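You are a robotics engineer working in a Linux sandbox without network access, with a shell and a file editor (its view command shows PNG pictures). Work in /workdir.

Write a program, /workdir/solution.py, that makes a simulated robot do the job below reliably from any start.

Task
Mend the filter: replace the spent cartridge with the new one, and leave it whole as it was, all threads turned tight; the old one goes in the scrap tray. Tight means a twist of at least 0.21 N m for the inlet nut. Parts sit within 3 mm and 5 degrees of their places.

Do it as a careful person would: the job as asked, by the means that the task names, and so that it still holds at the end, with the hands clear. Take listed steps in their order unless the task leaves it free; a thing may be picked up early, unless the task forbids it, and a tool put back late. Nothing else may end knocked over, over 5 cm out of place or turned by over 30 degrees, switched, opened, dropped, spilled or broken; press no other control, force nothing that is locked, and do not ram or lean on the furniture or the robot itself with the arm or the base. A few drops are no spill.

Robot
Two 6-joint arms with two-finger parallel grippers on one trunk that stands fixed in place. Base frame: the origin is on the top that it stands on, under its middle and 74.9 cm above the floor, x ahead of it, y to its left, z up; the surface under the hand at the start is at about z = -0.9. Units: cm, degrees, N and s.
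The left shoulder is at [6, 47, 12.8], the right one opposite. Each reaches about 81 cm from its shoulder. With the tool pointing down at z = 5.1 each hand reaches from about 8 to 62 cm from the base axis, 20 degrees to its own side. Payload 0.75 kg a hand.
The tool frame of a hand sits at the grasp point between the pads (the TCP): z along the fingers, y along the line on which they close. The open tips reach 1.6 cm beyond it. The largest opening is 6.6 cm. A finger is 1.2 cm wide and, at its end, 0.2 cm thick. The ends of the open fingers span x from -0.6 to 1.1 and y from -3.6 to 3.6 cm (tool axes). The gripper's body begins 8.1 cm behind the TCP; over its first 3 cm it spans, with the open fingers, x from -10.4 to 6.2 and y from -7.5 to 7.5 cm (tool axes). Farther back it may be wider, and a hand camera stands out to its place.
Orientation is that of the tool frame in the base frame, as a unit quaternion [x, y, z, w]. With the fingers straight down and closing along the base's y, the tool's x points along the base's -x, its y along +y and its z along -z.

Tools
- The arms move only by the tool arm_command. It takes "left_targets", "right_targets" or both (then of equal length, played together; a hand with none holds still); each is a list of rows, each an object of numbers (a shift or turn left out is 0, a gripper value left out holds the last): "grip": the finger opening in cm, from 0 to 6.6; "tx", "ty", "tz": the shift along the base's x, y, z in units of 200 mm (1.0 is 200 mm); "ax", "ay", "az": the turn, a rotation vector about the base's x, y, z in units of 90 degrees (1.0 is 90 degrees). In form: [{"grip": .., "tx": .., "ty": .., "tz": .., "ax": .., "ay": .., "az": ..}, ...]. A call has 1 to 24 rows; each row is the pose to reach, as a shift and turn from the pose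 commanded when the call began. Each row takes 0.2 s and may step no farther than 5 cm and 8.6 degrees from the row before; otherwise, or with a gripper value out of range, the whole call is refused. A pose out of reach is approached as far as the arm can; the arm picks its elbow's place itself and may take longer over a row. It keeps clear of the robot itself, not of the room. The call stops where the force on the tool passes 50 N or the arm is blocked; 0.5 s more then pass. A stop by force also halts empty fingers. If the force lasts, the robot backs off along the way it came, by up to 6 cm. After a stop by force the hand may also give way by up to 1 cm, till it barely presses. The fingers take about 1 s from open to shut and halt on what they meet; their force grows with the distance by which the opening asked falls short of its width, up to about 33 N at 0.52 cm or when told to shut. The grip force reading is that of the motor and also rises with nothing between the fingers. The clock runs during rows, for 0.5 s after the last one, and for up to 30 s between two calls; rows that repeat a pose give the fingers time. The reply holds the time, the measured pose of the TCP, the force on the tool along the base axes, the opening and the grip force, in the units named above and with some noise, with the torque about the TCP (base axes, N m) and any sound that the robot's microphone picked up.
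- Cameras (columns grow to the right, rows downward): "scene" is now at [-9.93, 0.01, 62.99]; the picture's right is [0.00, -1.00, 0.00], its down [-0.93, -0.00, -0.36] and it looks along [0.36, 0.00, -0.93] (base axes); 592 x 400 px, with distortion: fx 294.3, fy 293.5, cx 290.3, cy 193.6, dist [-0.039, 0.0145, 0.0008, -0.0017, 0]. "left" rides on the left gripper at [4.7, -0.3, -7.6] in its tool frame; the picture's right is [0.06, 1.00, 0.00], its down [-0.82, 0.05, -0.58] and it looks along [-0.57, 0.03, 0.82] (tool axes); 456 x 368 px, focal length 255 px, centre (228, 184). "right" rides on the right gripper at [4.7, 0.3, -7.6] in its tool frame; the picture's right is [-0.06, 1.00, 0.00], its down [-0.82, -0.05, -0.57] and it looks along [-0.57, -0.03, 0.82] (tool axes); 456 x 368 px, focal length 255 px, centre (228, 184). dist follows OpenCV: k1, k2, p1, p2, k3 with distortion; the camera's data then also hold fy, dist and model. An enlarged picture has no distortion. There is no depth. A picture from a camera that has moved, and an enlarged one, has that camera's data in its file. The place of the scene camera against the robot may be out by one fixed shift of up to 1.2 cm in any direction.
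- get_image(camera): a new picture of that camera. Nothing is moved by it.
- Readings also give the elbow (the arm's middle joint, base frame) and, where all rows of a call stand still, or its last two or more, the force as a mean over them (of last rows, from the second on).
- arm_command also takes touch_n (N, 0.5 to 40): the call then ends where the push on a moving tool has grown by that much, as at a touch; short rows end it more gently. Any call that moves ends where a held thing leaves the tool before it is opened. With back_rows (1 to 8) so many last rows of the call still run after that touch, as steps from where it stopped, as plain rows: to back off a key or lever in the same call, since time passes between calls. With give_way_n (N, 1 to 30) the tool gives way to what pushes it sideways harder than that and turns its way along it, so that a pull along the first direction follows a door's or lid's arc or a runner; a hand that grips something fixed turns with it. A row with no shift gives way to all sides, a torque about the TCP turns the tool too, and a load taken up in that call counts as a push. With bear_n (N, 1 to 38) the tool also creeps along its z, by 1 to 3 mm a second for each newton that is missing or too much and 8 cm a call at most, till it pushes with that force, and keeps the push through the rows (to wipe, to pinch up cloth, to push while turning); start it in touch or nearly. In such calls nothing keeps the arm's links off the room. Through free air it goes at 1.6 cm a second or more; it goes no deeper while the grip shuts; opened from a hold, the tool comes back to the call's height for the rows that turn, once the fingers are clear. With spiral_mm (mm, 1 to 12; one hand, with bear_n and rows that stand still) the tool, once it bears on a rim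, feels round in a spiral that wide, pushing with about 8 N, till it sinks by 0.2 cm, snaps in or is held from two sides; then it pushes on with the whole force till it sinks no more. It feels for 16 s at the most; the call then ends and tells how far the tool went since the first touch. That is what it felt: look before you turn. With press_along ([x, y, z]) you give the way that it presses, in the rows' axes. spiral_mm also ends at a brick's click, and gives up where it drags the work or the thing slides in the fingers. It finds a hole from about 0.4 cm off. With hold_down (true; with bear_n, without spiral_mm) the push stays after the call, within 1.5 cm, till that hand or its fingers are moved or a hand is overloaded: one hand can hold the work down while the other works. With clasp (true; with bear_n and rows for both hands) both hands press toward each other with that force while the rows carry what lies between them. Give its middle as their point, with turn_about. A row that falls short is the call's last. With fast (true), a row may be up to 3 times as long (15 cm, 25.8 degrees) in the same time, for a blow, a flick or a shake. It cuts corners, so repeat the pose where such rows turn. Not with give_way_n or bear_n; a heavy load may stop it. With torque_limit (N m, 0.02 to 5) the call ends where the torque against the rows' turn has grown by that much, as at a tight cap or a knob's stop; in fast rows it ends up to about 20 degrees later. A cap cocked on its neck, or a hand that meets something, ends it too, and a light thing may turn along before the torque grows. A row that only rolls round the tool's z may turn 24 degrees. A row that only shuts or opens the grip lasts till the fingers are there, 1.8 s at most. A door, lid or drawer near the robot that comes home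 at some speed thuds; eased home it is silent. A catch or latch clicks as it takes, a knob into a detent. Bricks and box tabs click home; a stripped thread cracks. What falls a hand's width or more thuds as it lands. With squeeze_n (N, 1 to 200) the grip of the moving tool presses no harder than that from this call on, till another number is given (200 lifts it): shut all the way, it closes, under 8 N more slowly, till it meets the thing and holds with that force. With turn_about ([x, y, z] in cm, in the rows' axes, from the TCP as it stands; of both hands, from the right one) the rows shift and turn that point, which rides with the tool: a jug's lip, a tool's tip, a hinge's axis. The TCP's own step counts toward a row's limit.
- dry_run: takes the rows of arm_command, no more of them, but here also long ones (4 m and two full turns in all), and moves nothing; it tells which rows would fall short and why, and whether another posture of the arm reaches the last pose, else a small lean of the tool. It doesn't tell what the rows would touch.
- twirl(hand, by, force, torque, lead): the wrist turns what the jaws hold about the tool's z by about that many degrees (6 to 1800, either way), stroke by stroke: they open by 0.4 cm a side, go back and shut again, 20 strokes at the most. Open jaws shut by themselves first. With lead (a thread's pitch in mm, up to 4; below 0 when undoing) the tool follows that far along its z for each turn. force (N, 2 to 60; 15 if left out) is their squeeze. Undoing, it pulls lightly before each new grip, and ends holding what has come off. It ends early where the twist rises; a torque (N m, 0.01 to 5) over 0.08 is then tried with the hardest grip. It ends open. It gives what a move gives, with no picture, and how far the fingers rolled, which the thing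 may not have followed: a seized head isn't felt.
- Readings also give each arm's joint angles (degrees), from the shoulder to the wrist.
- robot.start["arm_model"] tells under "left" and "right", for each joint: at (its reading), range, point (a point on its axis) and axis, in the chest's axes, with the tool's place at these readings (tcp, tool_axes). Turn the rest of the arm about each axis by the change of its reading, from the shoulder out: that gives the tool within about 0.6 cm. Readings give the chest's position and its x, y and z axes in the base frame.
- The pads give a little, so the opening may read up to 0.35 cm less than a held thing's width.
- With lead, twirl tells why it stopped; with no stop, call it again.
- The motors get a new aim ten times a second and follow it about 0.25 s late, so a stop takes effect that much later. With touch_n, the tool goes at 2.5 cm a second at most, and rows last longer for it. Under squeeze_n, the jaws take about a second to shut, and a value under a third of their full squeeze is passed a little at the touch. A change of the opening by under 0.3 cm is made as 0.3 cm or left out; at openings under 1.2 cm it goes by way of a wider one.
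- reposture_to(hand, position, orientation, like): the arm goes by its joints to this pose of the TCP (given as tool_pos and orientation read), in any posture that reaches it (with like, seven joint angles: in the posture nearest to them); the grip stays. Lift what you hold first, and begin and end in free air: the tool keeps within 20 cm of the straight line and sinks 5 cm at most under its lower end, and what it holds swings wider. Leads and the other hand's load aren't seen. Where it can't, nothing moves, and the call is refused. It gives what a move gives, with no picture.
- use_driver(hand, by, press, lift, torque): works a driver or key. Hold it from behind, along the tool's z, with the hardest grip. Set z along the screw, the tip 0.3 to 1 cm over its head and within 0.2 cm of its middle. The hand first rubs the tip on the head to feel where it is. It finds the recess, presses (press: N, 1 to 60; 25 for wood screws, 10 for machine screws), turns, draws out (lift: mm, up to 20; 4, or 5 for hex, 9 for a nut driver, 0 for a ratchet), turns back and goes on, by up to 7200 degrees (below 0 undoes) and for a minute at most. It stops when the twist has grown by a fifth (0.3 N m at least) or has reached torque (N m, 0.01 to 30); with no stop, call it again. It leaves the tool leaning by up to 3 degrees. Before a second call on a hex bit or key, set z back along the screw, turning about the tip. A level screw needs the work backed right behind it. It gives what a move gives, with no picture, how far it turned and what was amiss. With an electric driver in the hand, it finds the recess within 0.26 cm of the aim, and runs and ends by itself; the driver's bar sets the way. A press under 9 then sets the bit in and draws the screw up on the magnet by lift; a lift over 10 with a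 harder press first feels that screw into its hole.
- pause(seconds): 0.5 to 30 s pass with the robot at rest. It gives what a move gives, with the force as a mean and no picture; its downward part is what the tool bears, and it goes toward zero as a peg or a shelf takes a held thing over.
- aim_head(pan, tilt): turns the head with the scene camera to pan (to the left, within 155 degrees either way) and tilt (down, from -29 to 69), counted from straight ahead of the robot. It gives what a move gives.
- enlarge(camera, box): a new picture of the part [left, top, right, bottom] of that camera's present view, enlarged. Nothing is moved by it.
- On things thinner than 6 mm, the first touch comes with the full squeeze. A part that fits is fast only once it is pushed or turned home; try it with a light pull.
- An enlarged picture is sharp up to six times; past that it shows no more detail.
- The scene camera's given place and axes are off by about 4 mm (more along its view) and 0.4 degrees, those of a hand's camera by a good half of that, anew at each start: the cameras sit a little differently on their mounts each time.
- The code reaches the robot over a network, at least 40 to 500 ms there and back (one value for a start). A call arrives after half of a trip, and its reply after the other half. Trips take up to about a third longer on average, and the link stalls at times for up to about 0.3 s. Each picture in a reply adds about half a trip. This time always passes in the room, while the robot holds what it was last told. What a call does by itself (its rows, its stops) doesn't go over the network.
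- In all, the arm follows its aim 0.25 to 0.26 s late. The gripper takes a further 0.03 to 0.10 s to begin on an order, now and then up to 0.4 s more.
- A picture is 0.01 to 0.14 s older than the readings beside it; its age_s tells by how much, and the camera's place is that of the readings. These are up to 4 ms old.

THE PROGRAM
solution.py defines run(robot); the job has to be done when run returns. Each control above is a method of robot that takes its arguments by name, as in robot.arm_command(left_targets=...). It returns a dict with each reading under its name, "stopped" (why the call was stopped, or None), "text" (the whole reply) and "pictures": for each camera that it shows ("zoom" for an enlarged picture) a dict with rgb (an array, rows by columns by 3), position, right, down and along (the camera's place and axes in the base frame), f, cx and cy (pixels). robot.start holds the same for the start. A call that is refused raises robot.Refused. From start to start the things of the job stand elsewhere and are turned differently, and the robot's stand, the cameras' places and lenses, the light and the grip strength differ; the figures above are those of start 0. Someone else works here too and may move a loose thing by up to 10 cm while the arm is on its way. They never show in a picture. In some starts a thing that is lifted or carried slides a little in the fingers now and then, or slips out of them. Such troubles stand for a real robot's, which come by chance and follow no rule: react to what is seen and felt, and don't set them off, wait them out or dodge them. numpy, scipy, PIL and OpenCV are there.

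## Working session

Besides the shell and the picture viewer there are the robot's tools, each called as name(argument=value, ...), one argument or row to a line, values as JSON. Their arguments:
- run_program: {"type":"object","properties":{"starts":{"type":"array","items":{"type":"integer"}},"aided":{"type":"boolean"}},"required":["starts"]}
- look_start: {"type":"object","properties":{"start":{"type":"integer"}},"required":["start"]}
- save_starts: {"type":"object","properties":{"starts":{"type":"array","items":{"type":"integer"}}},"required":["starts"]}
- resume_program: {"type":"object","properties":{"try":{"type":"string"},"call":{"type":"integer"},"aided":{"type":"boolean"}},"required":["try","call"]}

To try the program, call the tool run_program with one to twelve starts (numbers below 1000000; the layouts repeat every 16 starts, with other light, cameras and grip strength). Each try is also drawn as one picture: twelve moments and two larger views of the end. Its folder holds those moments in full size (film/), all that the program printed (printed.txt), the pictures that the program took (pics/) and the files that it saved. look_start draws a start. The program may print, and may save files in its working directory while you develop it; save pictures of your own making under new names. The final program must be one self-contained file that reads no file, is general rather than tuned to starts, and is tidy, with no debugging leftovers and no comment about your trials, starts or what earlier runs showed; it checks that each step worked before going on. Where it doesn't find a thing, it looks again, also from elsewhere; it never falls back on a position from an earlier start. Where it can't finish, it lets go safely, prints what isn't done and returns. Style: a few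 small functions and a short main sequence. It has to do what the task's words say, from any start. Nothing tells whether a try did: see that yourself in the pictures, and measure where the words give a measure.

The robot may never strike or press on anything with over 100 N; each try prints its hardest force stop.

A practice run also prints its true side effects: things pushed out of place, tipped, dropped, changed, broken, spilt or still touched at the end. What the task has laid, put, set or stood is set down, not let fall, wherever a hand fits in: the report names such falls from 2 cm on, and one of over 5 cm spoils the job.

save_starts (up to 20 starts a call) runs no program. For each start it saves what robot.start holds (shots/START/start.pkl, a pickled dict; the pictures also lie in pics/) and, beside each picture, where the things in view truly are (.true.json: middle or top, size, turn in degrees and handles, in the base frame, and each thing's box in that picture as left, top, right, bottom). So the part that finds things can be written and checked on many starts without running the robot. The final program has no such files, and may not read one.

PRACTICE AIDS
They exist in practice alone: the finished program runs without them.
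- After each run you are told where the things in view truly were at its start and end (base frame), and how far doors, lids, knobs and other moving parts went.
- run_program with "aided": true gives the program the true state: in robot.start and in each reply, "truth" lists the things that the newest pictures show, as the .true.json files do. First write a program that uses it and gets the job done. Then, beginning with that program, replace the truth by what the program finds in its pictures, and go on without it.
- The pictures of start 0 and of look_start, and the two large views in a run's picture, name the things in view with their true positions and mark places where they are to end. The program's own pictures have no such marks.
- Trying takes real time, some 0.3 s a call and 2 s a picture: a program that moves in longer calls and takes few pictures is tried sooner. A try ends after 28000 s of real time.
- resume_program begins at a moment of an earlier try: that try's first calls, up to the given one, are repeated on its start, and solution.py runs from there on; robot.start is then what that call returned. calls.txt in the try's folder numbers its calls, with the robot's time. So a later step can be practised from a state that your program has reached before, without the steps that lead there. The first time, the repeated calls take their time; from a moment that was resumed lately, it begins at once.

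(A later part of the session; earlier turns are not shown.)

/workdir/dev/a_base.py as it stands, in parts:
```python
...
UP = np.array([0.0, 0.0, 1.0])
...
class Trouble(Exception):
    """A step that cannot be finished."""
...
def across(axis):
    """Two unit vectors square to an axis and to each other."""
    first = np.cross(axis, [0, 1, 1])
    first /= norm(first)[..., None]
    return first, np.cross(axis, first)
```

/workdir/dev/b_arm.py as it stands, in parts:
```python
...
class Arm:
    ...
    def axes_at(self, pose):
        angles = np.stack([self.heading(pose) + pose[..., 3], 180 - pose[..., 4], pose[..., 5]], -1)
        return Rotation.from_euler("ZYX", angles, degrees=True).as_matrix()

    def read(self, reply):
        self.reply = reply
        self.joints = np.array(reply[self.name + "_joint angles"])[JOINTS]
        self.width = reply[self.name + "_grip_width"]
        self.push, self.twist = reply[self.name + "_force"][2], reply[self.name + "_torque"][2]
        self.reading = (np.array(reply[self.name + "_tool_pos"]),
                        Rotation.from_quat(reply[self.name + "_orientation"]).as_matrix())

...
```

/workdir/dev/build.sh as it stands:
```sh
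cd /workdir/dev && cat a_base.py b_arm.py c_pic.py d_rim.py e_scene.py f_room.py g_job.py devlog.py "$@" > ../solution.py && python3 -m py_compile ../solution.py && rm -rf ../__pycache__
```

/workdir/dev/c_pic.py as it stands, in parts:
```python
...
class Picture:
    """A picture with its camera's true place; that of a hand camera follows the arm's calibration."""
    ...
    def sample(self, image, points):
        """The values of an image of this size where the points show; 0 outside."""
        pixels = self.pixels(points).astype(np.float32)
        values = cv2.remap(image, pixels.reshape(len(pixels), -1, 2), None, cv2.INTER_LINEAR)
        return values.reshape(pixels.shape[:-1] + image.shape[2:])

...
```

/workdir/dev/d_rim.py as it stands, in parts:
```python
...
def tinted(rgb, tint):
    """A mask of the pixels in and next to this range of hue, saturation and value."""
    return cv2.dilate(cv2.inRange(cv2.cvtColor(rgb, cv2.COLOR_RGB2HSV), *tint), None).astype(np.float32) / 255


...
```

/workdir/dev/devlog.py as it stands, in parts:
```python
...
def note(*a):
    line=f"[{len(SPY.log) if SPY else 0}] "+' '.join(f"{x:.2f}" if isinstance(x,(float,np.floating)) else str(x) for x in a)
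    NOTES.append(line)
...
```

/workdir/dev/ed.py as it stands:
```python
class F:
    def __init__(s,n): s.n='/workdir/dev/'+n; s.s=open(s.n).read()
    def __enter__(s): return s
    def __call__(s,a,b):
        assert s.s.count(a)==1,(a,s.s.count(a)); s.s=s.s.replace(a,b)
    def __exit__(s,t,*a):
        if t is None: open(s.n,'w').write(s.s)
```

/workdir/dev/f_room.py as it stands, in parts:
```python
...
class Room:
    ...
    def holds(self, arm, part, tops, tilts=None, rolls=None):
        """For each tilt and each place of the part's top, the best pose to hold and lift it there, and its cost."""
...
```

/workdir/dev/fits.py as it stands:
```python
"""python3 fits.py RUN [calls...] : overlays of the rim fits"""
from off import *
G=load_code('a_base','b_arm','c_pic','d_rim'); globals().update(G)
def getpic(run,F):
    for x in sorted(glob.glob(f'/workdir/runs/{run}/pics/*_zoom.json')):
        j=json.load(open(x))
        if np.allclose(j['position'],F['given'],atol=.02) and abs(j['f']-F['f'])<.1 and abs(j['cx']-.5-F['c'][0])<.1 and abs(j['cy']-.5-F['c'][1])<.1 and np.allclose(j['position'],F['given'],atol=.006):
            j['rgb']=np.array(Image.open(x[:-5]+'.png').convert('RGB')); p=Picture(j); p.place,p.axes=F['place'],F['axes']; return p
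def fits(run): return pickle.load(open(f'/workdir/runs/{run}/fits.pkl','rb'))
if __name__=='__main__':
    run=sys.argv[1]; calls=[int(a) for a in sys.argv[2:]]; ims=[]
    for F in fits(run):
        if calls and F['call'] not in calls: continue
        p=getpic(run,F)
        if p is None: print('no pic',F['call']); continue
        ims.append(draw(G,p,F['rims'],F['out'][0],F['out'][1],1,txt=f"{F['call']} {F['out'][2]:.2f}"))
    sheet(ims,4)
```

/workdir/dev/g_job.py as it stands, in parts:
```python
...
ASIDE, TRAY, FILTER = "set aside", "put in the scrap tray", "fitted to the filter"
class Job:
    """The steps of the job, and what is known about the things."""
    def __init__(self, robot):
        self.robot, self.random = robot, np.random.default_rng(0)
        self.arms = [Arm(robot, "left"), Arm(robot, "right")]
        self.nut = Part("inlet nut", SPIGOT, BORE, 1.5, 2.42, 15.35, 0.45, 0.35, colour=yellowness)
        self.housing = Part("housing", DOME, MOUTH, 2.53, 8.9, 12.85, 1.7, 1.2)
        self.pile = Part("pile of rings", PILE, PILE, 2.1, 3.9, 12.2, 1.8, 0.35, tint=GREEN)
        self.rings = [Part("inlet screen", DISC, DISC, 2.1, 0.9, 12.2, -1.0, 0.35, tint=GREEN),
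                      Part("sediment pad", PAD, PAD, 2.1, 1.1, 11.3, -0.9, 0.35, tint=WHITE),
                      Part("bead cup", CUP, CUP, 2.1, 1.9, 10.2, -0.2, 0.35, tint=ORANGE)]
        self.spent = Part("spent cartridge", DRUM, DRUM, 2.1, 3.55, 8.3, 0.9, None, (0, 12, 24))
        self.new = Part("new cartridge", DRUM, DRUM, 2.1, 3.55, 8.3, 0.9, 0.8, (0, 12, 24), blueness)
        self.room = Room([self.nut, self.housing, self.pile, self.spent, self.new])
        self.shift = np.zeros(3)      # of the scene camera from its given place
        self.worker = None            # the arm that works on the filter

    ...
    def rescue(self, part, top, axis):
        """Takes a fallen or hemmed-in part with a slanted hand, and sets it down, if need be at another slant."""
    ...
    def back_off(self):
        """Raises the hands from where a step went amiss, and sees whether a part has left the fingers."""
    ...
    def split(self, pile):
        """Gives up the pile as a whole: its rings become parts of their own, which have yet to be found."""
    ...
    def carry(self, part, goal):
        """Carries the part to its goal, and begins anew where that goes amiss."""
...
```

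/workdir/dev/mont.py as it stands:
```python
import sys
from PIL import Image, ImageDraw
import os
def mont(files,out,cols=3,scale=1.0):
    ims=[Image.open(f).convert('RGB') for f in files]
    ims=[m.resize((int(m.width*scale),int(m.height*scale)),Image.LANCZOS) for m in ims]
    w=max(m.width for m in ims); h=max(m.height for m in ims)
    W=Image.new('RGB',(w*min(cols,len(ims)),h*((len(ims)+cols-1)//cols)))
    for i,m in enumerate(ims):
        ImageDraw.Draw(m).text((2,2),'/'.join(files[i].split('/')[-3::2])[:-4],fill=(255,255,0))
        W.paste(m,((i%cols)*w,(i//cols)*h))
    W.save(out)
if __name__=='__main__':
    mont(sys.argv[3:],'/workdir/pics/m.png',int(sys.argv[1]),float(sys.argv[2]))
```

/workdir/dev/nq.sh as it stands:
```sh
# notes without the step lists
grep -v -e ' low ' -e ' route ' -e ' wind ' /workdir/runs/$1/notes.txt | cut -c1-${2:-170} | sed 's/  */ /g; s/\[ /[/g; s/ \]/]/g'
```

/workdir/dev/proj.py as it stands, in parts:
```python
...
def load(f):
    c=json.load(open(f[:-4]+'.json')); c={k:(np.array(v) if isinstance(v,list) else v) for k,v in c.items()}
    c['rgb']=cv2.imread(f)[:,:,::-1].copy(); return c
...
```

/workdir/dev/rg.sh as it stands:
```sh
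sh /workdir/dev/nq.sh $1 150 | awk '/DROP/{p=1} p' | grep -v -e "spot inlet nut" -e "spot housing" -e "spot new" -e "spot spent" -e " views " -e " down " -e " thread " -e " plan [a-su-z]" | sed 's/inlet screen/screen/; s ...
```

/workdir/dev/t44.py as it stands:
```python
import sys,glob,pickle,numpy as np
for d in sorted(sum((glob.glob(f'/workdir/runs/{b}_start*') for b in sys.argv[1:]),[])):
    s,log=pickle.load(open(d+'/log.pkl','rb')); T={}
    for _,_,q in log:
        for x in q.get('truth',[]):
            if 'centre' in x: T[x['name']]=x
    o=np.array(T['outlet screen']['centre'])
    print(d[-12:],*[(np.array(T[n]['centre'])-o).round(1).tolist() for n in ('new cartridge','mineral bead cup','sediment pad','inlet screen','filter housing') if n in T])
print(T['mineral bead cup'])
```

View /workdir/pics/m.png

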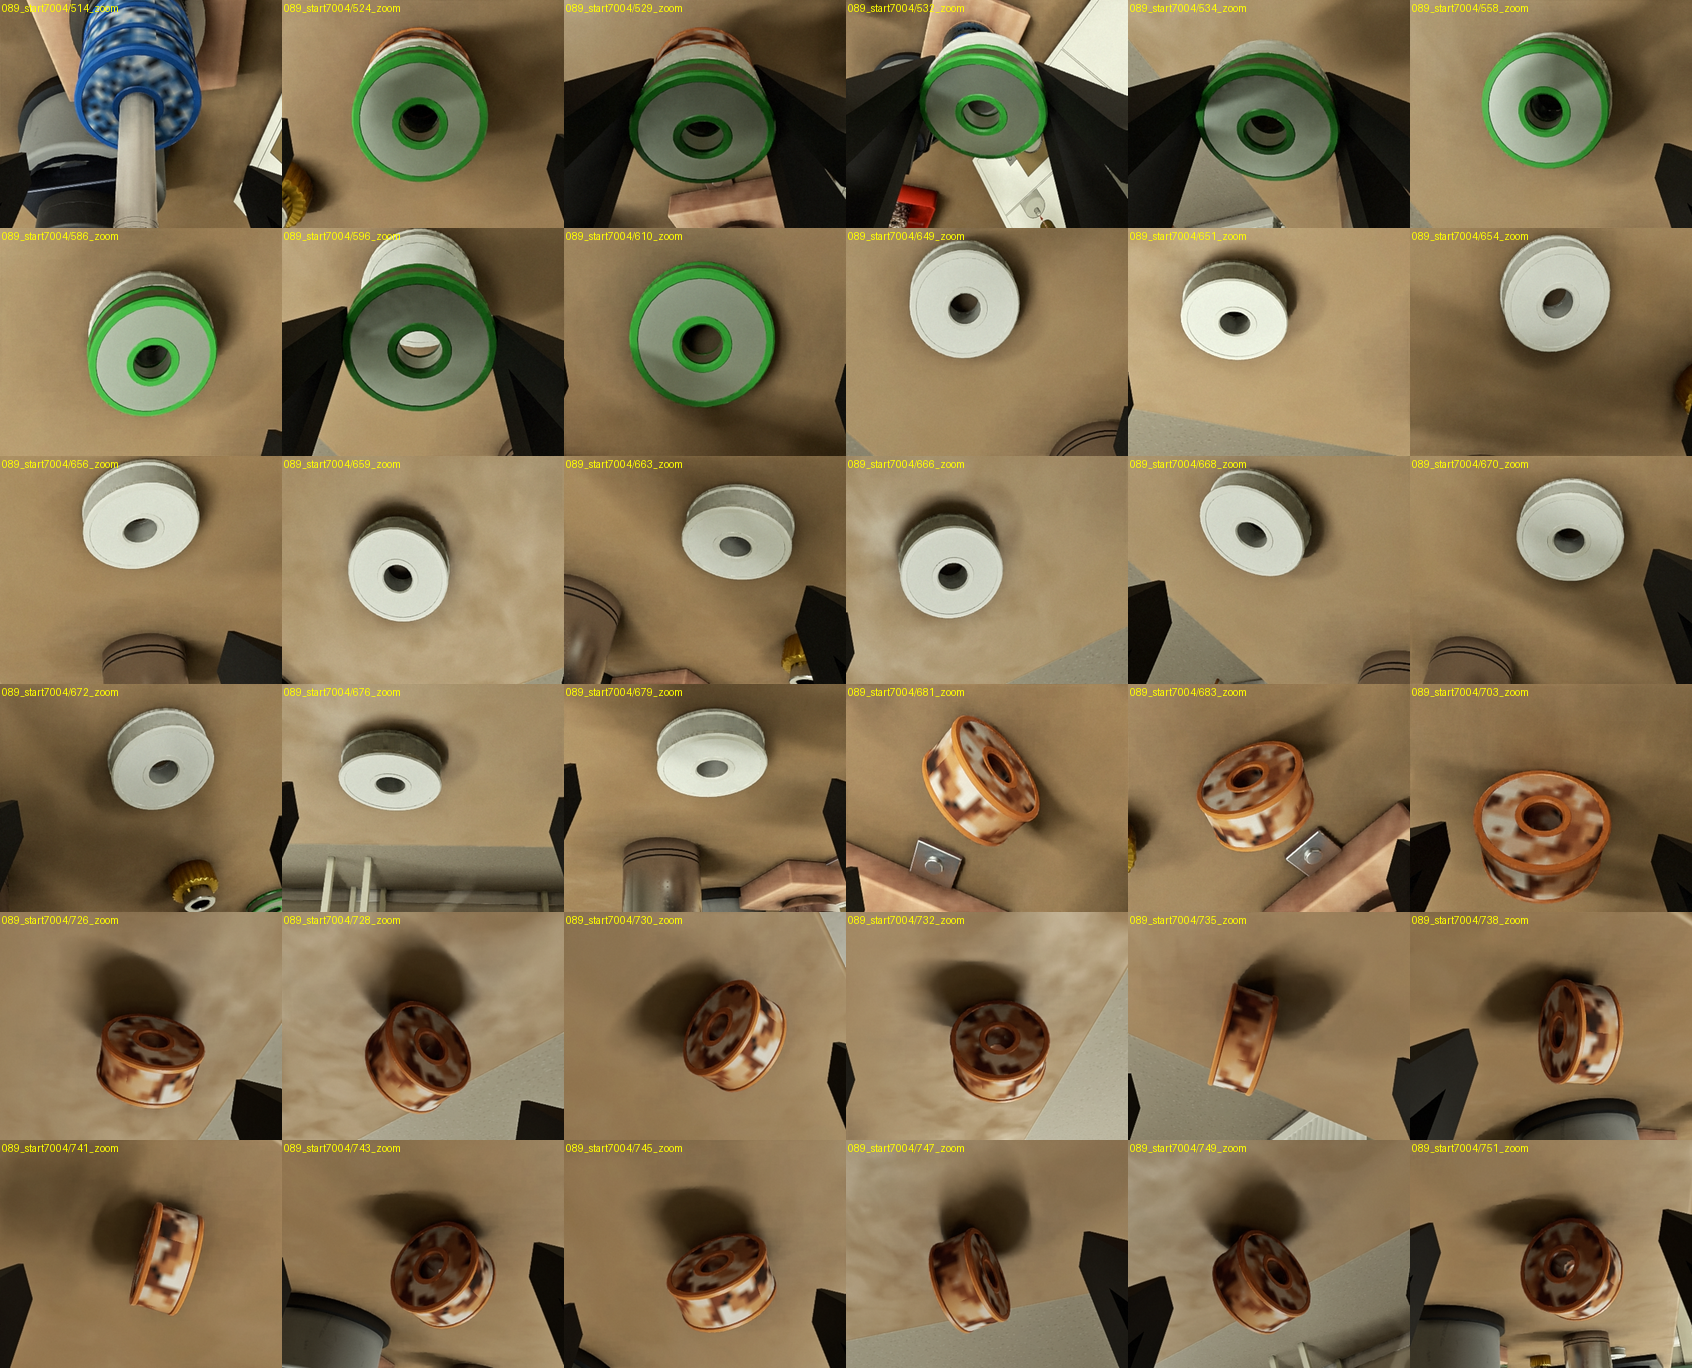

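```bash
cd /workdir/dev && cat > t45.py <<'E'
from fits import *
from multiprocessing import Pool
import re
def work(run):
    out=[]
    try: FF=fits(run); notes=open(f'/workdir/runs/{run}/notes.txt').read()
    except Exception: return out
    J=[(x,json.load(open(x))) for x in sorted(glob.glob(f'/workdir/runs/{run}/pics/*_zoom.json'))]
    who={int(m[1]):(m[3],m[2]) for m in re.finditer(r'\[(\d+)\] (look|fallen|in hand|spot) (inlet screen|sediment pad|bead cup|spent cartridge|new cartridge|pile of rings)',notes)}
    cnt={}
    for F in FF:
        if F['call'] in who and F['out'][2]>0.7:
            k=who.pop(F['call']); k=(k[0].replace('pile of rings','inlet screen'),'edge' if abs(F['out'][1][2])<.7 else 'scene' if F['place'][2]>50 else 'hand')
            cnt[k]=cnt.get(k,0)+1
            if cnt[k]>(3 if k[1]=='scene' else 8): continue
            C=[(x,j) for x,j in J if abs(j['f']-F['f'])<.1 and abs(j['cx']-.5-F['c'][0])<.1 and abs(j['cy']-.5-F['c'][1])<.1 and np.allclose(j['position'],F['given'],atol=.006)]
            if not C: continue
            x,j=C[0]; j=dict(j,rgb=np.array(Image.open(x[:-5]+'.png').convert('RGB'))); p=Picture(j); p.place,p.axes=F['place'],F['axes']
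            u,v=across(F['out'][1]); a=np.linspace(0,6.28,48)[:,None]; o=u*np.cos(a)+v*np.sin(a)
            rgb=np.array([np.median(p.sample(p.rgb,F['out'][0]+r*o),0) for r in (F['rims'][:2,0].mean(),1.4)],np.float32)
            out.append((k,cv2.cvtColor(rgb[None],cv2.COLOR_RGB2HSV).ravel()))
    return out
if __name__=='__main__':
    runs=[os.path.basename(d) for d in sorted(glob.glob('/workdir/runs/0[78]*_start*')) if os.path.isdir(d+'/pics')]
    R={}
    for o in Pool(4).map(work,runs):
        for k,e in o: R.setdefault(k,[]).append(e)
    pickle.dump(R,open('t45.pkl','wb'))
    for k in sorted(R):
        P=np.percentile(R[k],[0,3,50,97,100],axis=0).T
        print(k,len(R[k]),P[0].round(),P[1],P[2].round(),'face',*( [P[4],P[5].round()] if 'screen' in k[0] else []))
E
timeout 560 python3 t45.py; python3 - <<'E'
from PIL import Image; import numpy as np,cv2
for n,(x,y) in ((732,(322,190)),(726,(323,190)),(751,(163,190)),(749,(165,200))):
    a=np.array(Image.open(f'/workdir/runs/089_start7004/pics/{n}_zoom.png').convert('RGB')).astype(np.float32)
    print(n,cv2.cvtColor(a[y:y+1,x-9:x+10:3],cv2.COLOR_RGB2HSV)[0].round(2).tolist().__repr__()[:0],[tuple(round(float(v),2 if i==1 else 0) for i,v in enumerate(q)) for q in cv2.cvtColor(a[y:y+1,x-9:x+10:3],cv2.COLOR_RGB2HSV)[0]])
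E
```

```text
('bead cup', 'edge') 4 [28. 28. 28. 32. 32.] [0.86 0.87 0.96 0.99 0.99] [140. 142. 173. 186. 186.] face
('bead cup', 'hand') 227 [18. 22. 32. 43. 46.] [0.39 0.51 0.68 0.88 0.98] [ 81. 130. 201. 255. 255.] face
('bead cup', 'scene') 88 [ 25.  25.  38. 205. 343.] [0.01 0.06 0.62 0.76 0.78] [161. 171. 213. 254. 255.] face
('inlet screen', 'edge') 11 [103. 104. 115. 126. 129.] [0.47 0.47 0.49 0.59 0.61] [ 86.  89. 127. 150. 151.] face [0.13 0.13 0.19 0.35 0.36] [ 88.  89. 134. 173. 174.]
('inlet screen', 'hand') 476 [100. 109. 124. 138. 331.] [0.06 0.4  0.6  0.73 0.82] [ 46.  69. 146. 206. 230.] face [0.01 0.03 0.12 0.2  0.33] [ 69.  85. 140. 233. 255.]
('inlet screen', 'scene') 180 [ 88. 108. 126. 136. 137.] [0.23 0.29 0.51 0.64 0.68] [129. 140. 183. 219. 230.] face [0.01 0.01 0.08 0.16 0.19] [115. 135. 195. 245. 254.]
('new cartridge', 'edge') 8 [54. 54. 64. 80. 82.] [0.29 0.3  0.44 0.46 0.47] [ 98. 100. 142. 181. 183.] face
('new cartridge', 'hand') 249 [204. 209. 218. 225. 228.] [0.5  0.56 0.77 0.89 0.92] [ 62.  76. 161. 232. 255.] face
('new cartridge', 'scene') 195 [204. 207. 216. 222. 225.] [0.45 0.58 0.74 0.85 0.86] [139. 152. 186. 243. 255.] face
('sediment pad', 'hand') 248 [ 15.  23. 107. 338. 352.] [0.   0.   0.06 0.12 0.22] [162. 181. 226. 255. 255.] face
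('sediment pad', 'scene') 102 [ 10.  12. 116. 350. 352.] [0.01 0.01 0.06 0.41 0.52] [119. 143. 226. 255. 255.] face
('spent cartridge', 'edge') 10 [26. 26. 29. 38. 38.] [0.4  0.4  0.42 0.53 0.55] [ 35.  38.  59.  97. 100.] face
('spent cartridge', 'hand') 171 [ 19.  21.  32.  52. 207.] [0.08 0.19 0.37 0.53 0.64] [ 26.  39.  88. 131. 154.] face
('spent cartridge', 'scene') 169 [21. 22. 34. 52. 58.] [0.16 0.22 0.35 0.44 0.48] [ 75.  78. 104. 136. 141.] face
732  [(17.0, 0.81, 47.0), (11.0, 1.0, 32.0), (19.0, 0.8, 82.0), (19.0, 0.86, 79.0), (23.0, 0.66, 99.0), (37.0, 0.3, 175.0), (37.0, 0.32, 173.0)]
726  [(37.0, 0.3, 153.0), (36.0, 0.31, 150.0), (36.0, 0.33, 150.0), (36.0, 0.33, 149.0), (36.0, 0.32, 152.0), (35.0, 0.32, 154.0), (36.0, 0.32, 155.0)]
751  [(34.0, 0.45, 149.0), (34.0, 0.45, 149.0), (35.0, 0.45, 148.0), (34.0, 0.45, 150.0), (34.0, 0.43, 150.0), (34.0, 0.44, 149.0), (35.0, 0.44, 150.0)]
749  [(12.0, 0.85, 41.0), (11.0, 0.86, 43.0), (11.0, 0.86, 44.0), (12.0, 0.87, 45.0), (19.0, 0.84, 56.0), (22.0, 0.71, 73.0), (23.0, 0.68, 81.0)]
```

```bash
cd /workdir/dev && python3 - <<'E'
from ed import F
with F('d_rim.py') as r:
    r('''    mask = tint and tinted(picture.rgb, tint)
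''','''    mask = tint and tinted(picture.rgb * (1 if axis[2] > 0.7 else 3.5), tint)      # a face on edge is in shadow
''')
with F('g_job.py') as r:
    r('''[(90, 0.3, 60), (160, 1, 255)], [(0, 0, 155), (360, 0.25, 255)], [(10, 0.45, 140), (55, 1, 255)]''','''[(90, 0.3, 45), (160, 1, 999)], [(0, 0, 155), (360, 0.3, 999)], [(8, 0.45, 140), (55, 1, 999)]''')
E
cat > x_edge.py <<'E'

# experiment: one ring is stood on its edge, and its place forgotten
_bring=Job.bring
def bring(self,part,goal):
    _bring(self,part,goal)
    if part is not self.pile: return
    chaos=np.random.default_rng(int(self.robot.start['pictures']['scene']['rgb'].sum()))
    k=int(chaos.choice([0,1,1,2,2,2])); self.split(part)
    for ring in self.rings[:k+1]: self.carry(ring,ASIDE)
    print('edge',ring.name,end='; '); arm=self.worker
    pick=self.room.holds(arm,ring,[ring.top+(ring.depth+0.8)*UP],[50])[0][0,0]
    pick[:3]=ring.top-max(ring.depth+0.9,0.3)*UP-1.2*arm.axes_at(pick)[:,2]
    spots,crowd=self.room.spots(ring); puts,cost=self.room.holds(arm,ring,spots,[-40])
    put=puts[0,(cost[0]+crowd/3+chaos.uniform(0,60,len(crowd))).argmin()]; put[2]=self.room.table+ring.radius+0.92
    self.turns=lambda *a:[(0,arm,pick,put,ring.top,UP,2*ring.radius)]
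    with suppress(Missed): self.rescue(ring,ring.top,UP)
    del self.turns
    self.back_off(); ring.top=None; note('DROP edge',ring.name,put)
    self.carry(ring,ASIDE)
    raise Trouble('RING DONE')
Job.bring=bring
E
sh build.sh x_edge.py
```

```text
(no output)
```

run_program(
  starts=[460,461,462,463,464,465,466,467,468,469],
  aided=true,
)

```text
start 460: the program ran to its end; ended at 799 s after 454 calls; force stops 0; side effects: none; picture: runs/090_start460/film.png
truly, at the start (base frame, cm): new cartridge middle [-4.9, -14.2, 0.9], turned 50.0 degrees; filter housing middle [5.1, 9.0, 7.7], turned -93.0 degrees; inlet nut middle [5.1, 9.0, 13.5], turned -93.0 degrees; scrap top [0.4, -25.8, -0.5], turned -93.0 degrees; leaflet middle [24.5, 9.2, 12.8], turned -102.0 degrees; scrap tray middle [0.4, -25.8, 0.8], turned -93.0 degrees
truly, at the end (base frame, cm): new cartridge middle [-4.9, -14.2, 0.9], turned 50.0 degrees; mineral bead cup middle [-13.0, -20.6, 0.0], turned 171.0 degrees; sediment pad middle [-2.0, 30.0, -0.4], turned -115.0 degrees; inlet screen middle [-9.9, 25.9, -0.4], turned -173.0 degrees; filter housing middle [-9.7, 13.8, 3.7], turned -115.0 degrees; inlet nut middle [0.1, 23.9, 0.3], turned 140.0 degrees; spent cartridge middle [5.1, 9.0, 5.9], turned -93.0 degrees; scrap top [0.4, -25.8, -0.5], turned -93.0 degrees; leaflet middle [24.5, 9.2, 12.8], turned -102.0 degrees
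edge bead cup; Stopped, as RING DONE. Not done: pile of rings set aside; spent cartridge put in the scrap tray; new cartridge fitted to the filter; pile of rings fitted to the filter; housing fitted to the filter; inlet nut fitted to the filter.

start 461: the program ran to its end; ended at 956 s after 384 calls; force stops 0; side effects: none; picture: runs/090_start461/film.png
truly, at the start (base frame, cm): new cartridge middle [21.3, -5.0, 1.2], turned -69.0 degrees; filter housing middle [13.2, 5.4, 7.8], turned -102.0 degrees; inlet nut middle [13.2, 5.4, 13.5], turned -5.0 degrees; scrap top [2.9, -28.1, -0.1], turned -102.0 degrees; leaflet middle [45.1, -2.5, 12.3], turned -102.0 degrees; scrap tray middle [2.9, -28.1, 1.2], turned -102.0 degrees
truly, at the end (base frame, cm): outlet screen middle [13.2, 5.4, 3.8], turned -102.0 degrees; new cartridge middle [21.3, -5.0, 1.2], turned -69.0 degrees; mineral bead cup middle [2.3, 16.0, 0.4], turned -148.0 degrees; sediment pad middle [28.5, 5.4, 0.0], turned -137.0 degrees; inlet screen middle [26.2, 28.3, -0.1], turned -110.0 degrees; filter housing middle [12.3, 21.9, 3.9], turned -98.0 degrees; inlet nut middle [22.5, 18.2, 0.7], turned -135.0 degrees; spent cartridge middle [13.2, 5.4, 6.0], turned -102.0 degrees; scrap top [2.9, -28.1, -0.1], turned -102.0 degrees; scrap tray middle [2.9, -28.1, 1.2], turned -102.0 degrees
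edge sediment pad; Stopped, as RING DONE. Not done: pile of rings set aside; spent cartridge put in the scrap tray; new cartridge fitted to the filter; pile of rings fitted to the filter; housing fitted to the filter; inlet nut fitted to the filter.

start 462: the program ran to its end; ended at 716 s after 422 calls; force stops 0; side effects: none; picture: runs/090_start462/film.png
truly, at the start (base frame, cm): new cartridge middle [18.6, 11.9, 1.0], turned 135.0 degrees; filter housing middle [12.1, -9.1, 7.7], turned 102.0 degrees; inlet nut middle [12.1, -9.1, 13.6], turned 7.0 degrees; scrap top [8.0, 25.8, -0.4], turned 102.0 degrees; scrap tray middle [8.0, 25.8, 1.0], turned 102.0 degrees
truly, at the end (base frame, cm): outlet screen middle [12.1, -9.1, 3.7], turned 102.0 degrees; new cartridge middle [18.6, 11.9, 1.0], turned 135.0 degrees; mineral bead cup middle [27.3, 7.0, 0.1], turned 52.0 degrees; sediment pad middle [29.3, -19.5, -0.2], turned 103.0 degrees; inlet screen middle [25.5, -33.4, -0.3], turned 86.0 degrees; filter housing middle [-0.7, -15.9, 3.8], turned 94.0 degrees; inlet nut middle [3.5, -24.1, 0.4], turned 82.0 degrees; spent cartridge middle [12.1, -9.1, 5.9], turned 104.0 degrees; scrap top [8.0, 25.8, -0.4], turned 102.0 degrees; scrap tray middle [8.0, 25.8, 1.0], turned 102.0 degrees
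edge bead cup; Stopped, as RING DONE. Not done: pile of rings set aside; spent cartridge put in the scrap tray; new cartridge fitted to the filter; pile of rings fitted to the filter; housing fitted to the filter; inlet nut fitted to the filter.

start 463: the program ran to its end; ended at 954 s after 393 calls; force stops 0; side effects: none; picture: runs/090_start463/film.png
truly, at the start (base frame, cm): new cartridge middle [24.9, 11.4, 1.3], turned 72.0 degrees; filter housing middle [14.9, 10.0, 8.0], turned -101.0 degrees; inlet nut middle [14.9, 10.0, 13.7], turned -101.0 degrees; scrap top [5.3, -23.8, -0.1], turned -101.0 degrees; leaflet middle [42.1, -2.1, 12.4], turned -114.0 degrees; scrap tray middle [5.3, -23.8, 1.2], turned -101.0 degrees
truly, at the end (base frame, cm): outlet screen middle [14.9, 10.1, 3.9], turned -101.0 degrees; new cartridge middle [24.9, 11.4, 1.3], turned 72.0 degrees; mineral bead cup middle [-1.3, 14.1, 0.5], turned -156.0 degrees; sediment pad middle [20.6, -6.4, 0.1], turned -34.0 degrees; inlet screen middle [32.6, 26.5, 0.0], turned -60.0 degrees; filter housing middle [10.5, 26.2, 4.0], turned -103.0 degrees; inlet nut middle [22.6, 24.3, 0.8], turned 71.0 degrees; spent cartridge middle [14.9, 10.1, 6.2], turned -101.0 degrees; scrap top [5.3, -23.8, -0.1], turned -101.0 degrees; scrap tray middle [5.3, -23.8, 1.2], turned -101.0 degrees
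edge sediment pad; Stopped, as RING DONE. Not done: pile of rings set aside; spent cartridge put in the scrap tray; new cartridge fitted to the filter; pile of rings fitted to the filter; housing fitted to the filter; inlet nut fitted to the filter.

start 464: the program ran to its end; ended at 683 s after 365 calls; force stops 0; side effects: none; picture: runs/090_start464/film.png
truly, at the start (base frame, cm): new cartridge middle [9.6, -3.0, 0.9], turned 155.0 degrees; filter housing middle [9.9, 11.0, 7.5], turned -100.0 degrees; inlet nut middle [9.9, 11.0, 13.3], turned -94.0 degrees; scrap top [1.1, -23.0, -0.5], turned -100.0 degrees
truly, at the end (base frame, cm): new cartridge middle [9.6, -3.0, 0.9], turned 155.0 degrees; mineral bead cup middle [-10.6, -12.4, 0.1], turned 7.0 degrees; sediment pad middle [36.6, 34.4, -0.3], turned -38.0 degrees; inlet screen middle [14.7, 28.1, -0.4], turned -82.0 degrees; filter housing middle [-5.3, 16.0, 3.6], turned -126.0 degrees; inlet nut middle [4.5, 25.9, 0.3], turned 100.0 degrees; spent cartridge middle [9.9, 11.0, 5.7], turned -100.0 degrees; scrap top [1.1, -23.0, -0.5], turned -100.0 degrees
edge bead cup; Stopped, as RING DONE. Not done: pile of rings set aside; spent cartridge put in the scrap tray; new cartridge fitted to the filter; pile of rings fitted to the filter; housing fitted to the filter; inlet nut fitted to the filter.

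start 465: the program ran to its end; ended at 628 s after 312 calls; force stops 0; side effects: none; picture: runs/090_start465/film.png
truly, at the start (base frame, cm): new cartridge middle [8.6, -9.6, 1.2], turned -152.0 degrees; filter housing middle [17.4, 9.0, 7.8], turned -94.0 degrees; inlet nut middle [17.4, 9.0, 13.7], turned 126.0 degrees; scrap top [12.1, -25.8, -0.2], turned -94.0 degrees; leaflet middle [44.8, 6.5, 13.4], turned -114.0 degrees; scrap tray middle [12.1, -25.8, 1.1], turned -94.0 degrees
truly, at the end (base frame, cm): new cartridge middle [8.6, -9.6, 1.2], turned -152.0 degrees; mineral bead cup middle [30.5, 26.8, 0.4], turned -60.0 degrees; sediment pad middle [30.4, 26.8, 1.8], turned -59.0 degrees; inlet screen middle [1.7, 14.1, -0.1], turned 7.0 degrees; filter housing middle [8.3, 22.1, 3.9], turned -107.0 degrees; inlet nut middle [20.2, 24.5, 0.6], turned 48.0 degrees; spent cartridge middle [17.4, 9.0, 6.0], turned -94.0 degrees; scrap top [12.1, -25.8, -0.2], turned -94.0 degrees; scrap tray middle [12.1, -25.8, 1.1], turned -94.0 degrees
edge inlet screen; Stopped, as RING DONE. Not done: pile of rings set aside; spent cartridge put in the scrap tray; new cartridge fitted to the filter; pile of rings fitted to the filter; housing fitted to the filter; inlet nut fitted to the filter.

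start 466: the program ran to its end; ended at 1000 s after 494 calls; force stops 0; side effects: none; picture: runs/090_start466/film.png
truly, at the start (base frame, cm): new cartridge middle [9.3, -7.4, 1.3], turned -179.0 degrees; filter housing middle [12.4, 10.3, 8.2], turned -90.0 degrees; inlet nut middle [12.4, 10.3, 14.2], turned -90.0 degrees; scrap top [9.2, -24.6, -0.2], turned -90.0 degrees; leaflet middle [33.6, 14.0, 13.4], turned -75.0 degrees; scrap tray middle [9.2, -24.6, 1.2], turned -90.0 degrees
truly, at the end (base frame, cm): 
edge bead cup; Stopped, as RING DONE. Not done: pile of rings set aside; spent cartridge put in the scrap tray; new cartridge fitted to the filter; pile of rings fitted to the filter; housing fitted to the filter; inlet nut fitted to the filter.

start 467: the program ran to its end; ended at 585 s after 295 calls; force stops 1, the hardest at 52 N; side effects: none; picture: runs/090_start467/film.png
truly, at the start (base frame, cm): new cartridge middle [16.7, -8.2, 1.0], turned 142.0 degrees; filter housing middle [14.4, 8.7, 7.7], turned -99.0 degrees; inlet nut middle [14.4, 8.7, 13.5], turned 56.0 degrees; scrap top [5.8, -25.4, -0.5], turned -99.0 degrees; leaflet middle [44.2, 17.0, 11.6], turned -104.0 degrees; scrap tray middle [5.8, -25.4, 0.8], turned -99.0 degrees
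truly, at the end (base frame, cm): outlet screen middle [14.4, 8.7, 3.6], turned -99.0 degrees; new cartridge middle [16.7, -8.2, 1.0], turned 142.0 degrees; mineral bead cup middle [-1.9, 13.8, 0.1], turned -155.0 degrees; sediment pad middle [-1.9, 13.7, 1.6], turned -155.0 degrees; inlet screen middle [27.9, 32.1, -0.4], turned -55.0 degrees; filter housing middle [8.0, 23.8, 3.7], turned -107.0 degrees; inlet nut middle [20.1, 23.9, 0.4], turned -133.0 degrees; spent cartridge middle [14.4, 8.7, 5.9], turned -99.0 degrees; scrap top [5.8, -25.4, -0.5], turned -99.0 degrees; leaflet middle [44.2, 17.0, 11.6], turned -104.0 degrees; scrap tray middle [5.8, -25.4, 0.8], turned -99.0 degrees
edge inlet screen; Stopped, as RING DONE. Not done: pile of rings set aside; spent cartridge put in the scrap tray; new cartridge fitted to the filter; pile of rings fitted to the filter; housing fitted to the filter; inlet nut fitted to the filter.

start 468: the program ran to its end; ended at 1087 s after 456 calls; force stops 0; side effects: none; picture: runs/090_start468/film.png
truly, at the start (base frame, cm): new cartridge middle [8.3, -9.4, 1.8], turned 59.0 degrees; filter housing middle [10.7, 9.0, 8.7], turned -96.0 degrees; inlet nut middle [10.7, 9.0, 14.9], turned -139.0 degrees; scrap top [4.3, -25.5, 0.4], turned -96.0 degrees; leaflet middle [35.3, -0.8, 13.3], turned -84.0 degrees; scrap tray middle [4.3, -25.5, 1.8], turned -96.0 degrees
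truly, at the end (base frame, cm): outlet screen middle [10.7, 9.0, 4.5], turned -97.0 degrees; new cartridge middle [8.3, -9.4, 1.8], turned 59.0 degrees; mineral bead cup middle [15.9, 27.9, 0.9], turned -107.0 degrees; sediment pad middle [-9.4, -14.7, 0.5], turned 155.0 degrees; inlet screen middle [25.9, 36.0, 0.4], turned -73.0 degrees; filter housing middle [4.0, 23.8, 4.6], turned -108.0 degrees; inlet nut middle [0.8, 9.4, 1.2], turned -19.0 degrees; spent cartridge middle [10.7, 9.0, 6.8], turned -97.0 degrees; scrap top [4.3, -25.5, 0.4], turned -96.0 degrees; scrap tray middle [4.3, -25.5, 1.8], turned -96.0 degrees
edge sediment pad; Stopped, as RING DONE. Not done: pile of rings set aside; spent cartridge put in the scrap tray; new cartridge fitted to the filter; pile of rings fitted to the filter; housing fitted to the filter; inlet nut fitted to the filter.

start 469: the program ran to its end; ended at 572 s after 311 calls; force stops 0; side effects: none; picture: runs/090_start469/film.png
truly, at the start (base frame, cm): new cartridge middle [27.8, 7.3, 0.9], turned -83.0 degrees; filter housing middle [19.8, 11.9, 7.6], turned -93.0 degrees; inlet nut middle [19.8, 11.9, 13.7], turned 64.0 degrees; scrap top [15.2, -22.9, -0.6], turned -93.0 degrees; leaflet middle [43.9, -2.3, 11.5], turned -89.0 degrees; scrap tray middle [15.2, -22.9, 0.7], turned -93.0 degrees
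truly, at the end (base frame, cm): outlet screen middle [19.8, 11.9, 3.5], turned -93.0 degrees; new cartridge middle [27.8, 7.3, 0.9], turned -83.0 degrees; mineral bead cup middle [10.7, 27.9, 0.0], turned -101.0 degrees; sediment pad middle [26.8, 38.0, -0.4], turned -46.0 degrees; inlet screen middle [30.8, 28.0, -0.5], turned -30.0 degrees; filter housing middle [4.7, 18.0, 3.6], turned -118.0 degrees; inlet nut middle [20.7, 27.9, 0.3], turned -71.0 degrees; spent cartridge middle [19.8, 11.9, 5.8], turned -93.0 degrees; scrap top [15.2, -22.9, -0.6], turned -93.0 degrees; scrap tray middle [15.2, -22.9, 0.7], turned -93.0 degrees
edge bead cup; Stopped, as RING DONE. Not done: pile of rings set aside; spent cartridge put in the scrap tray; new cartridge fitted to the filter; pile of rings fitted to the filter; housing fitted to the filter; inlet nut fitted to the filter.
```

```bash
cd /workdir && cp dev/final_v5.py solution.py; for s in 460 461 462 463 464 465 466 467 468 469; do echo == $s $(sh dev/rg.sh 090_start$s | grep fallen | awk '$NF>0.25{printf "%s ", $NF}'); sh dev/nq.sh 090_start$s 130 | grep -e MISSED -e "plan turn" -e stood | sed 's/inlet screen/screen/; s/sediment pad/pad/; s/bead cup/cup/' | tail -n +4; done; sh dev/nq.sh 090_start467 130 | grep -B3 -A8 STOPPED
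```

```text
== 460 0.92 0.29 1.16
[446] stood [0.03 -0.04 0.51 0.09 0.13 0.14]
== 461 0.28 0.74 0.36 0.86 0.99
[377] stood [-0.05 -0.17 0.47 0.07 0.62 -0.01]
== 462 1.06 0.30 0.84
[398] plan turn cup 22.65 21 right [19.79 -26.03 2.02 1.29 -40. 0.] [28. 6. 1.4 30. 50. 0.] 4.28
[414] stood [0.49 -0.13 0.28 -0.13 -0.35 0.99]
== 463 0.74 0.33 0.27 0.85
[385] stood [-0.16 -0.1 0.1 0.18 0.33 0.3]
== 464 1.07 1.28
[357] stood [0.17 -0.14 -0.29 -0.31 -0.54 -0.2]
== 465 0.50 1.07 1.10
[304] stood [0.38 1.06 0.16 -1.24 -0.85 -1.52]
== 466 1.32 1.19 0.61 1.01 1.05 1.12 1.46 1.39 1.24
[399] stood [-0.08 -0.11 -0. -0.35 -0.11 -0.34]
[403] MISSED the cup is not where it was
[435] plan turn cup 24.90 23 left [-9.8 26.67 2.39 28.18 -40. 0.] [-6. -16. 1.23 60. 50. 0.] 4.4
[448] stood [0.23 -0.07 0.39 -0.3 0.61 -0.18]
[452] MISSED the cup is not where it was
[470] MISSED the left hand has no free way to [-10.8 -12. 9.7]
== 467 1.71 1.77
== 468 0.26 0.27 0.36 0.30 0.27 0.28 0.83 0.81 1.04 0.76 0.81
[426] stood [0.1 -0.12 -0.13 -0.3 0.49 -0.14]
[430] MISSED the pad is not where it was
== 469 1.51 1.39
[231] down inlet screen [-0.01 -0.09 -0.06 -0.2 0.16 -0.05]
[235] look inlet screen [27.95 31.91 -0.17] [-0.04 0. -0.02] 1.70
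[235] plan turn inlet screen 0 1 left [28.03 32.83 0.3 -60. 50. 0.] [26. 36. 2.05 -60. -40. 0.] 4.26
[238] STOPPED stopped in row 5 (left hand): the force on the tool passed its limit at 52 N (the readings are from after the stop);
[240] DROP edge inlet screen [26. 36. 2.05 -60. -40. 0.]
[244] spot inlet nut 1.20 [19.98 24.04 1.16] [-0.06 0.17 -0.31] 1.19
[245] spot housing 1.20 [7.96 24.05 7.39] [-0.03 0.18 -0.69] 1.43
[246] spot new cartridge 1.20 [16.8 -8.2 2.12] [0.21 -0.06 -0.48] 1.40
[247] spot inlet screen 1.20 [-2.09 13.89 2.96] [0. 0. 0.] 0.00
[248] spot inlet screen 11 [-2.09 13.89 -0.09] [0. 0. 0.] 0.00
[249] spot inlet screen 4 [14.29 8.72 11.38] [0. 0. 0.] -0.00
[250] spot sediment pad 1.20 [-2.04 13.78 1.64] [0.03 -0.1 -0.4] 1.17
```

```bash
cd /workdir && sh dev/nq.sh 090_start466 130 | tail -32 | grep -v -e "spot inlet" -e "spot hous" -e "spot new" -e "spot sed"; python3 dev/t44.py 090 2>&1 | grep 466; python3 dev/mont.py 2 0.7 runs/090_start466/film.png
```

```text
[425] views 8 -0.12
[425] views 497 5.12
[427] fallen bead cup [-9.62 26.51 1.37] [-10.16 26.59 0.75] [-0.22 -0.97 -0.03] 0.61
[429] fallen bead cup [-9.62 26.51 1.37] [-9.39 28.62 1.37] [0.19 0.98 -0.] 1.01
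[432] fallen bead cup [-9.62 26.51 1.37] [-9.63 29.09 1.12] [0.17 0.98 0.] 1.05
[435] fallen bead cup [-9.62 26.51 1.37] [-9.42 28.71 1.5] [0.18 0.98 0.02] 1.12
[435] plan turn bead cup 24.90 23 left [-9.8 26.67 2.39 28.18 -40. 0.] [-6. -16. 1.23 60. 50. 0.] 4.4
[438] grasp bead cup [0.05 -0.05 -0.07 -0.24 -0.27 0.13] 4.18 4.44
[448] stood [0.23 -0.07 0.39 -0.3 0.61 -0.18]
[452] look bead cup [-5.23 -16.48 1.15] [-0.16 0.27 -0.33] 0.71
[452] MISSED the bead cup is not where it was
[464] spot bead cup 1.20 [-4.55 -17.33 0.71] [0.52 -0.58 -0.77] 1.46
[467] spot bead cup 1.20 [-4.55 -17.33 0.74] [0.51 -0.58 -0.74] 1.46
[467] views 99 1.77
[470] fallen bead cup [-5.06 -16.75 1.48] [-5.12 -16.79 0.89] [0.01 -0. 1.] 1.46
[470] MISSED the left hand has no free way to [-10.8 -12. 9.7]
[482] spot bead cup 1.20 [-4.62 -17.11 1.51] [0.44 -0.36 -2.65] 1.23
[485] spot bead cup 1.20 [-4.62 -17.11 1.51] [0.44 -0.36 -2.65] 1.23
[485] views 99 1.86
[488] fallen bead cup [-5.06 -16.75 4.16] [-5.14 -16.8 0.9] [0.01 0. 1.] 1.39
[490] fallen bead cup [-5.06 -16.75 4.16] [-5.18 -16.74 0.93] [0.01 -0.01 1.] 1.24
[494] cpu 246.79
090_start466 [-3.1, -17.7, -2.7] [-16.7, -26.9, -3.5] [8.1, -15.8, -4.0] [-20.2, 1.5, -4.1] [-1.3, 21.0, 0.1]
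```

View /workdir/pics/m.png

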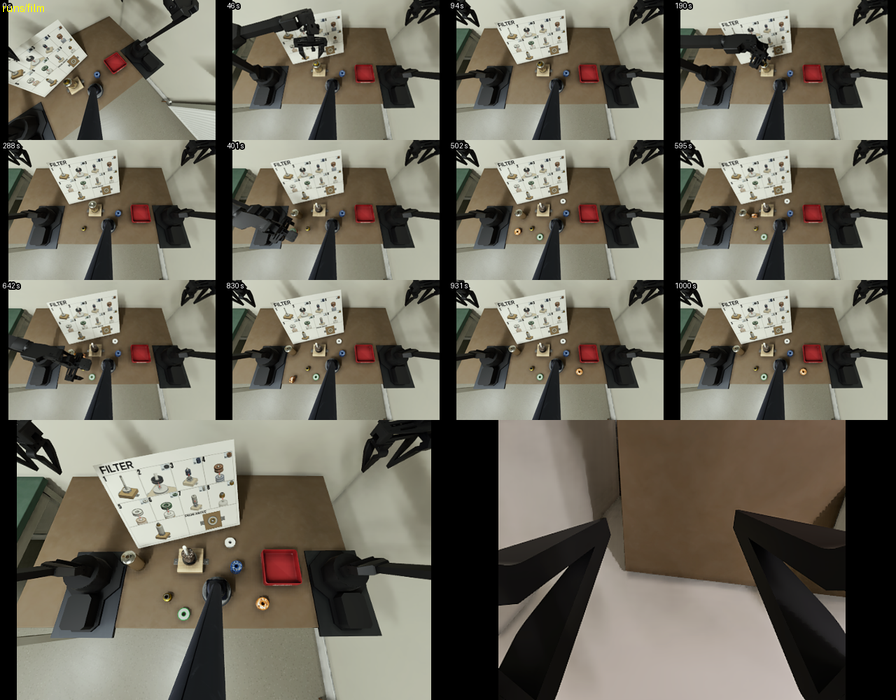

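```bash
cd /workdir/dev && python3 - <<'E'
from ed import F
with F('x_edge.py') as r:
    r("    if part is not self.pile: return\n","    if part is not self.pile or goal!=ASIDE: return\n")
    r("    raise Trouble('RING DONE')\n","    _bring(self,part,goal)\n")
E
sh build.sh x_edge.py
```

```text
(no output)
```

run_program(
  starts=[460,464,466,468],
  aided=true,
)

```text
start 460: the program ran to its end; ended at 2411 s after 1279 calls; force stops 0; side effects: none; picture: runs/091_start460/film.png
truly, at the start (base frame, cm): new cartridge middle [-4.9, -14.2, 0.9], turned 50.0 degrees; filter housing middle [5.1, 9.0, 7.7], turned -93.0 degrees; inlet nut middle [5.1, 9.0, 13.5], turned -93.0 degrees; scrap top [0.4, -25.8, -0.5], turned -93.0 degrees; leaflet middle [24.5, 9.2, 12.8], turned -102.0 degrees; scrap tray middle [0.4, -25.8, 0.8], turned -93.0 degrees
truly, at the end (base frame, cm): filter housing middle [5.2, 9.0, 7.7], turned 15.0 degrees; inlet nut middle [5.1, 9.0, 13.5], turned -78.0 degrees; spent cartridge middle [0.9, -25.7, 1.3], turned -139.0 degrees; scrap top [0.4, -25.8, -0.5], turned -93.0 degrees; leaflet middle [24.5, 9.2, 12.8], turned -102.0 degrees
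edge bead cup; The filter is mended.

start 464: the program ran to its end; ended at 1065 s after 451 calls; force stops 0; side effects: none; picture: runs/091_start464/film.png
truly, at the start (base frame, cm): new cartridge middle [9.6, -3.0, 0.9], turned 155.0 degrees; filter housing middle [9.9, 11.0, 7.5], turned -100.0 degrees; inlet nut middle [9.9, 11.0, 13.3], turned -94.0 degrees; scrap top [1.1, -23.0, -0.5], turned -100.0 degrees
truly, at the end (base frame, cm): outlet screen middle [9.9, 11.0, 3.5], turned -100.0 degrees; new cartridge middle [9.6, -3.0, 0.9], turned 155.0 degrees; mineral bead cup middle [19.6, 36.6, 1.2], turned 52.0 degrees; sediment pad middle [36.6, 34.4, -0.3], turned -23.0 degrees; inlet screen middle [14.6, 28.4, -0.4], turned -97.0 degrees; filter housing middle [-5.3, 16.1, 3.6], turned -126.0 degrees; inlet nut middle [4.6, 26.1, 0.3], turned 100.0 degrees; spent cartridge middle [9.9, 11.0, 5.7], turned -100.0 degrees; scrap top [1.1, -23.0, -0.5], turned -100.0 degrees
edge bead cup; Stopped, as the bead cup is nowhere to be seen. Not done: pile of rings set aside; spent cartridge put in the scrap tray; new cartridge fitted to the filter; pile of rings fitted to the filter; housing fitted to the filter; inlet nut fitted to the filter.

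start 466: the program ran to its end; ended at 2011 s after 1147 calls; force stops 0; side effects: none; picture: runs/091_start466/film.png
truly, at the start (base frame, cm): new cartridge middle [9.3, -7.4, 1.3], turned -179.0 degrees; filter housing middle [12.4, 10.3, 8.2], turned -90.0 degrees; inlet nut middle [12.4, 10.3, 14.2], turned -90.0 degrees; scrap top [9.2, -24.6, -0.2], turned -90.0 degrees; leaflet middle [33.6, 14.0, 13.4], turned -75.0 degrees; scrap tray middle [9.2, -24.6, 1.2], turned -90.0 degrees
truly, at the end (base frame, cm): filter housing middle [12.4, 10.4, 8.2], turned 90.0 degrees; inlet nut middle [12.4, 10.3, 14.2], turned 63.0 degrees; spent cartridge middle [9.1, -25.1, 1.7], turned -167.0 degrees; scrap top [9.2, -24.6, -0.2], turned -90.0 degrees; leaflet middle [33.6, 14.0, 13.4], turned -75.0 degrees; scrap tray middle [9.2, -24.6, 1.2], turned -90.0 degrees
edge bead cup; The filter is mended.

start 468: the program ran to its end; ended at 1113 s after 603 calls; force stops 0; side effects: none; picture: runs/091_start468/film.png
truly, at the start (base frame, cm): new cartridge middle [8.3, -9.4, 1.8], turned 59.0 degrees; filter housing middle [10.7, 9.0, 8.7], turned -96.0 degrees; inlet nut middle [10.7, 9.0, 14.9], turned -139.0 degrees; scrap top [4.3, -25.5, 0.4], turned -96.0 degrees; leaflet middle [35.3, -0.8, 13.3], turned -84.0 degrees; scrap tray middle [4.3, -25.5, 1.8], turned -96.0 degrees
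truly, at the end (base frame, cm): outlet screen middle [10.7, 9.0, 4.5], turned -96.0 degrees; new cartridge middle [8.3, -9.4, 1.8], turned 59.0 degrees; mineral bead cup middle [16.0, 27.8, 0.9], turned -105.0 degrees; sediment pad middle [-9.2, -15.0, 0.5], turned 151.0 degrees; inlet screen middle [26.0, 35.8, 0.4], turned -72.0 degrees; filter housing middle [3.9, 23.7, 4.6], turned -107.0 degrees; inlet nut middle [-4.3, 15.6, 1.2], turned -19.0 degrees; spent cartridge middle [10.7, 9.0, 6.8], turned -96.0 degrees; scrap top [4.3, -25.5, 0.4], turned -96.0 degrees; scrap tray middle [4.3, -25.5, 1.8], turned -96.0 degrees
edge sediment pad; Stopped, as the left hand cannot reach [ -5.5 -12.1  20. ]. Not done: pile of rings set aside; spent cartridge put in the scrap tray; new cartridge fitted to the filter; pile of rings fitted to the filter; housing fitted to the filter; inlet nut fitted to the filter.
While letting go, the left hand cannot reach [ -5.5 -12.1  20.5].
```

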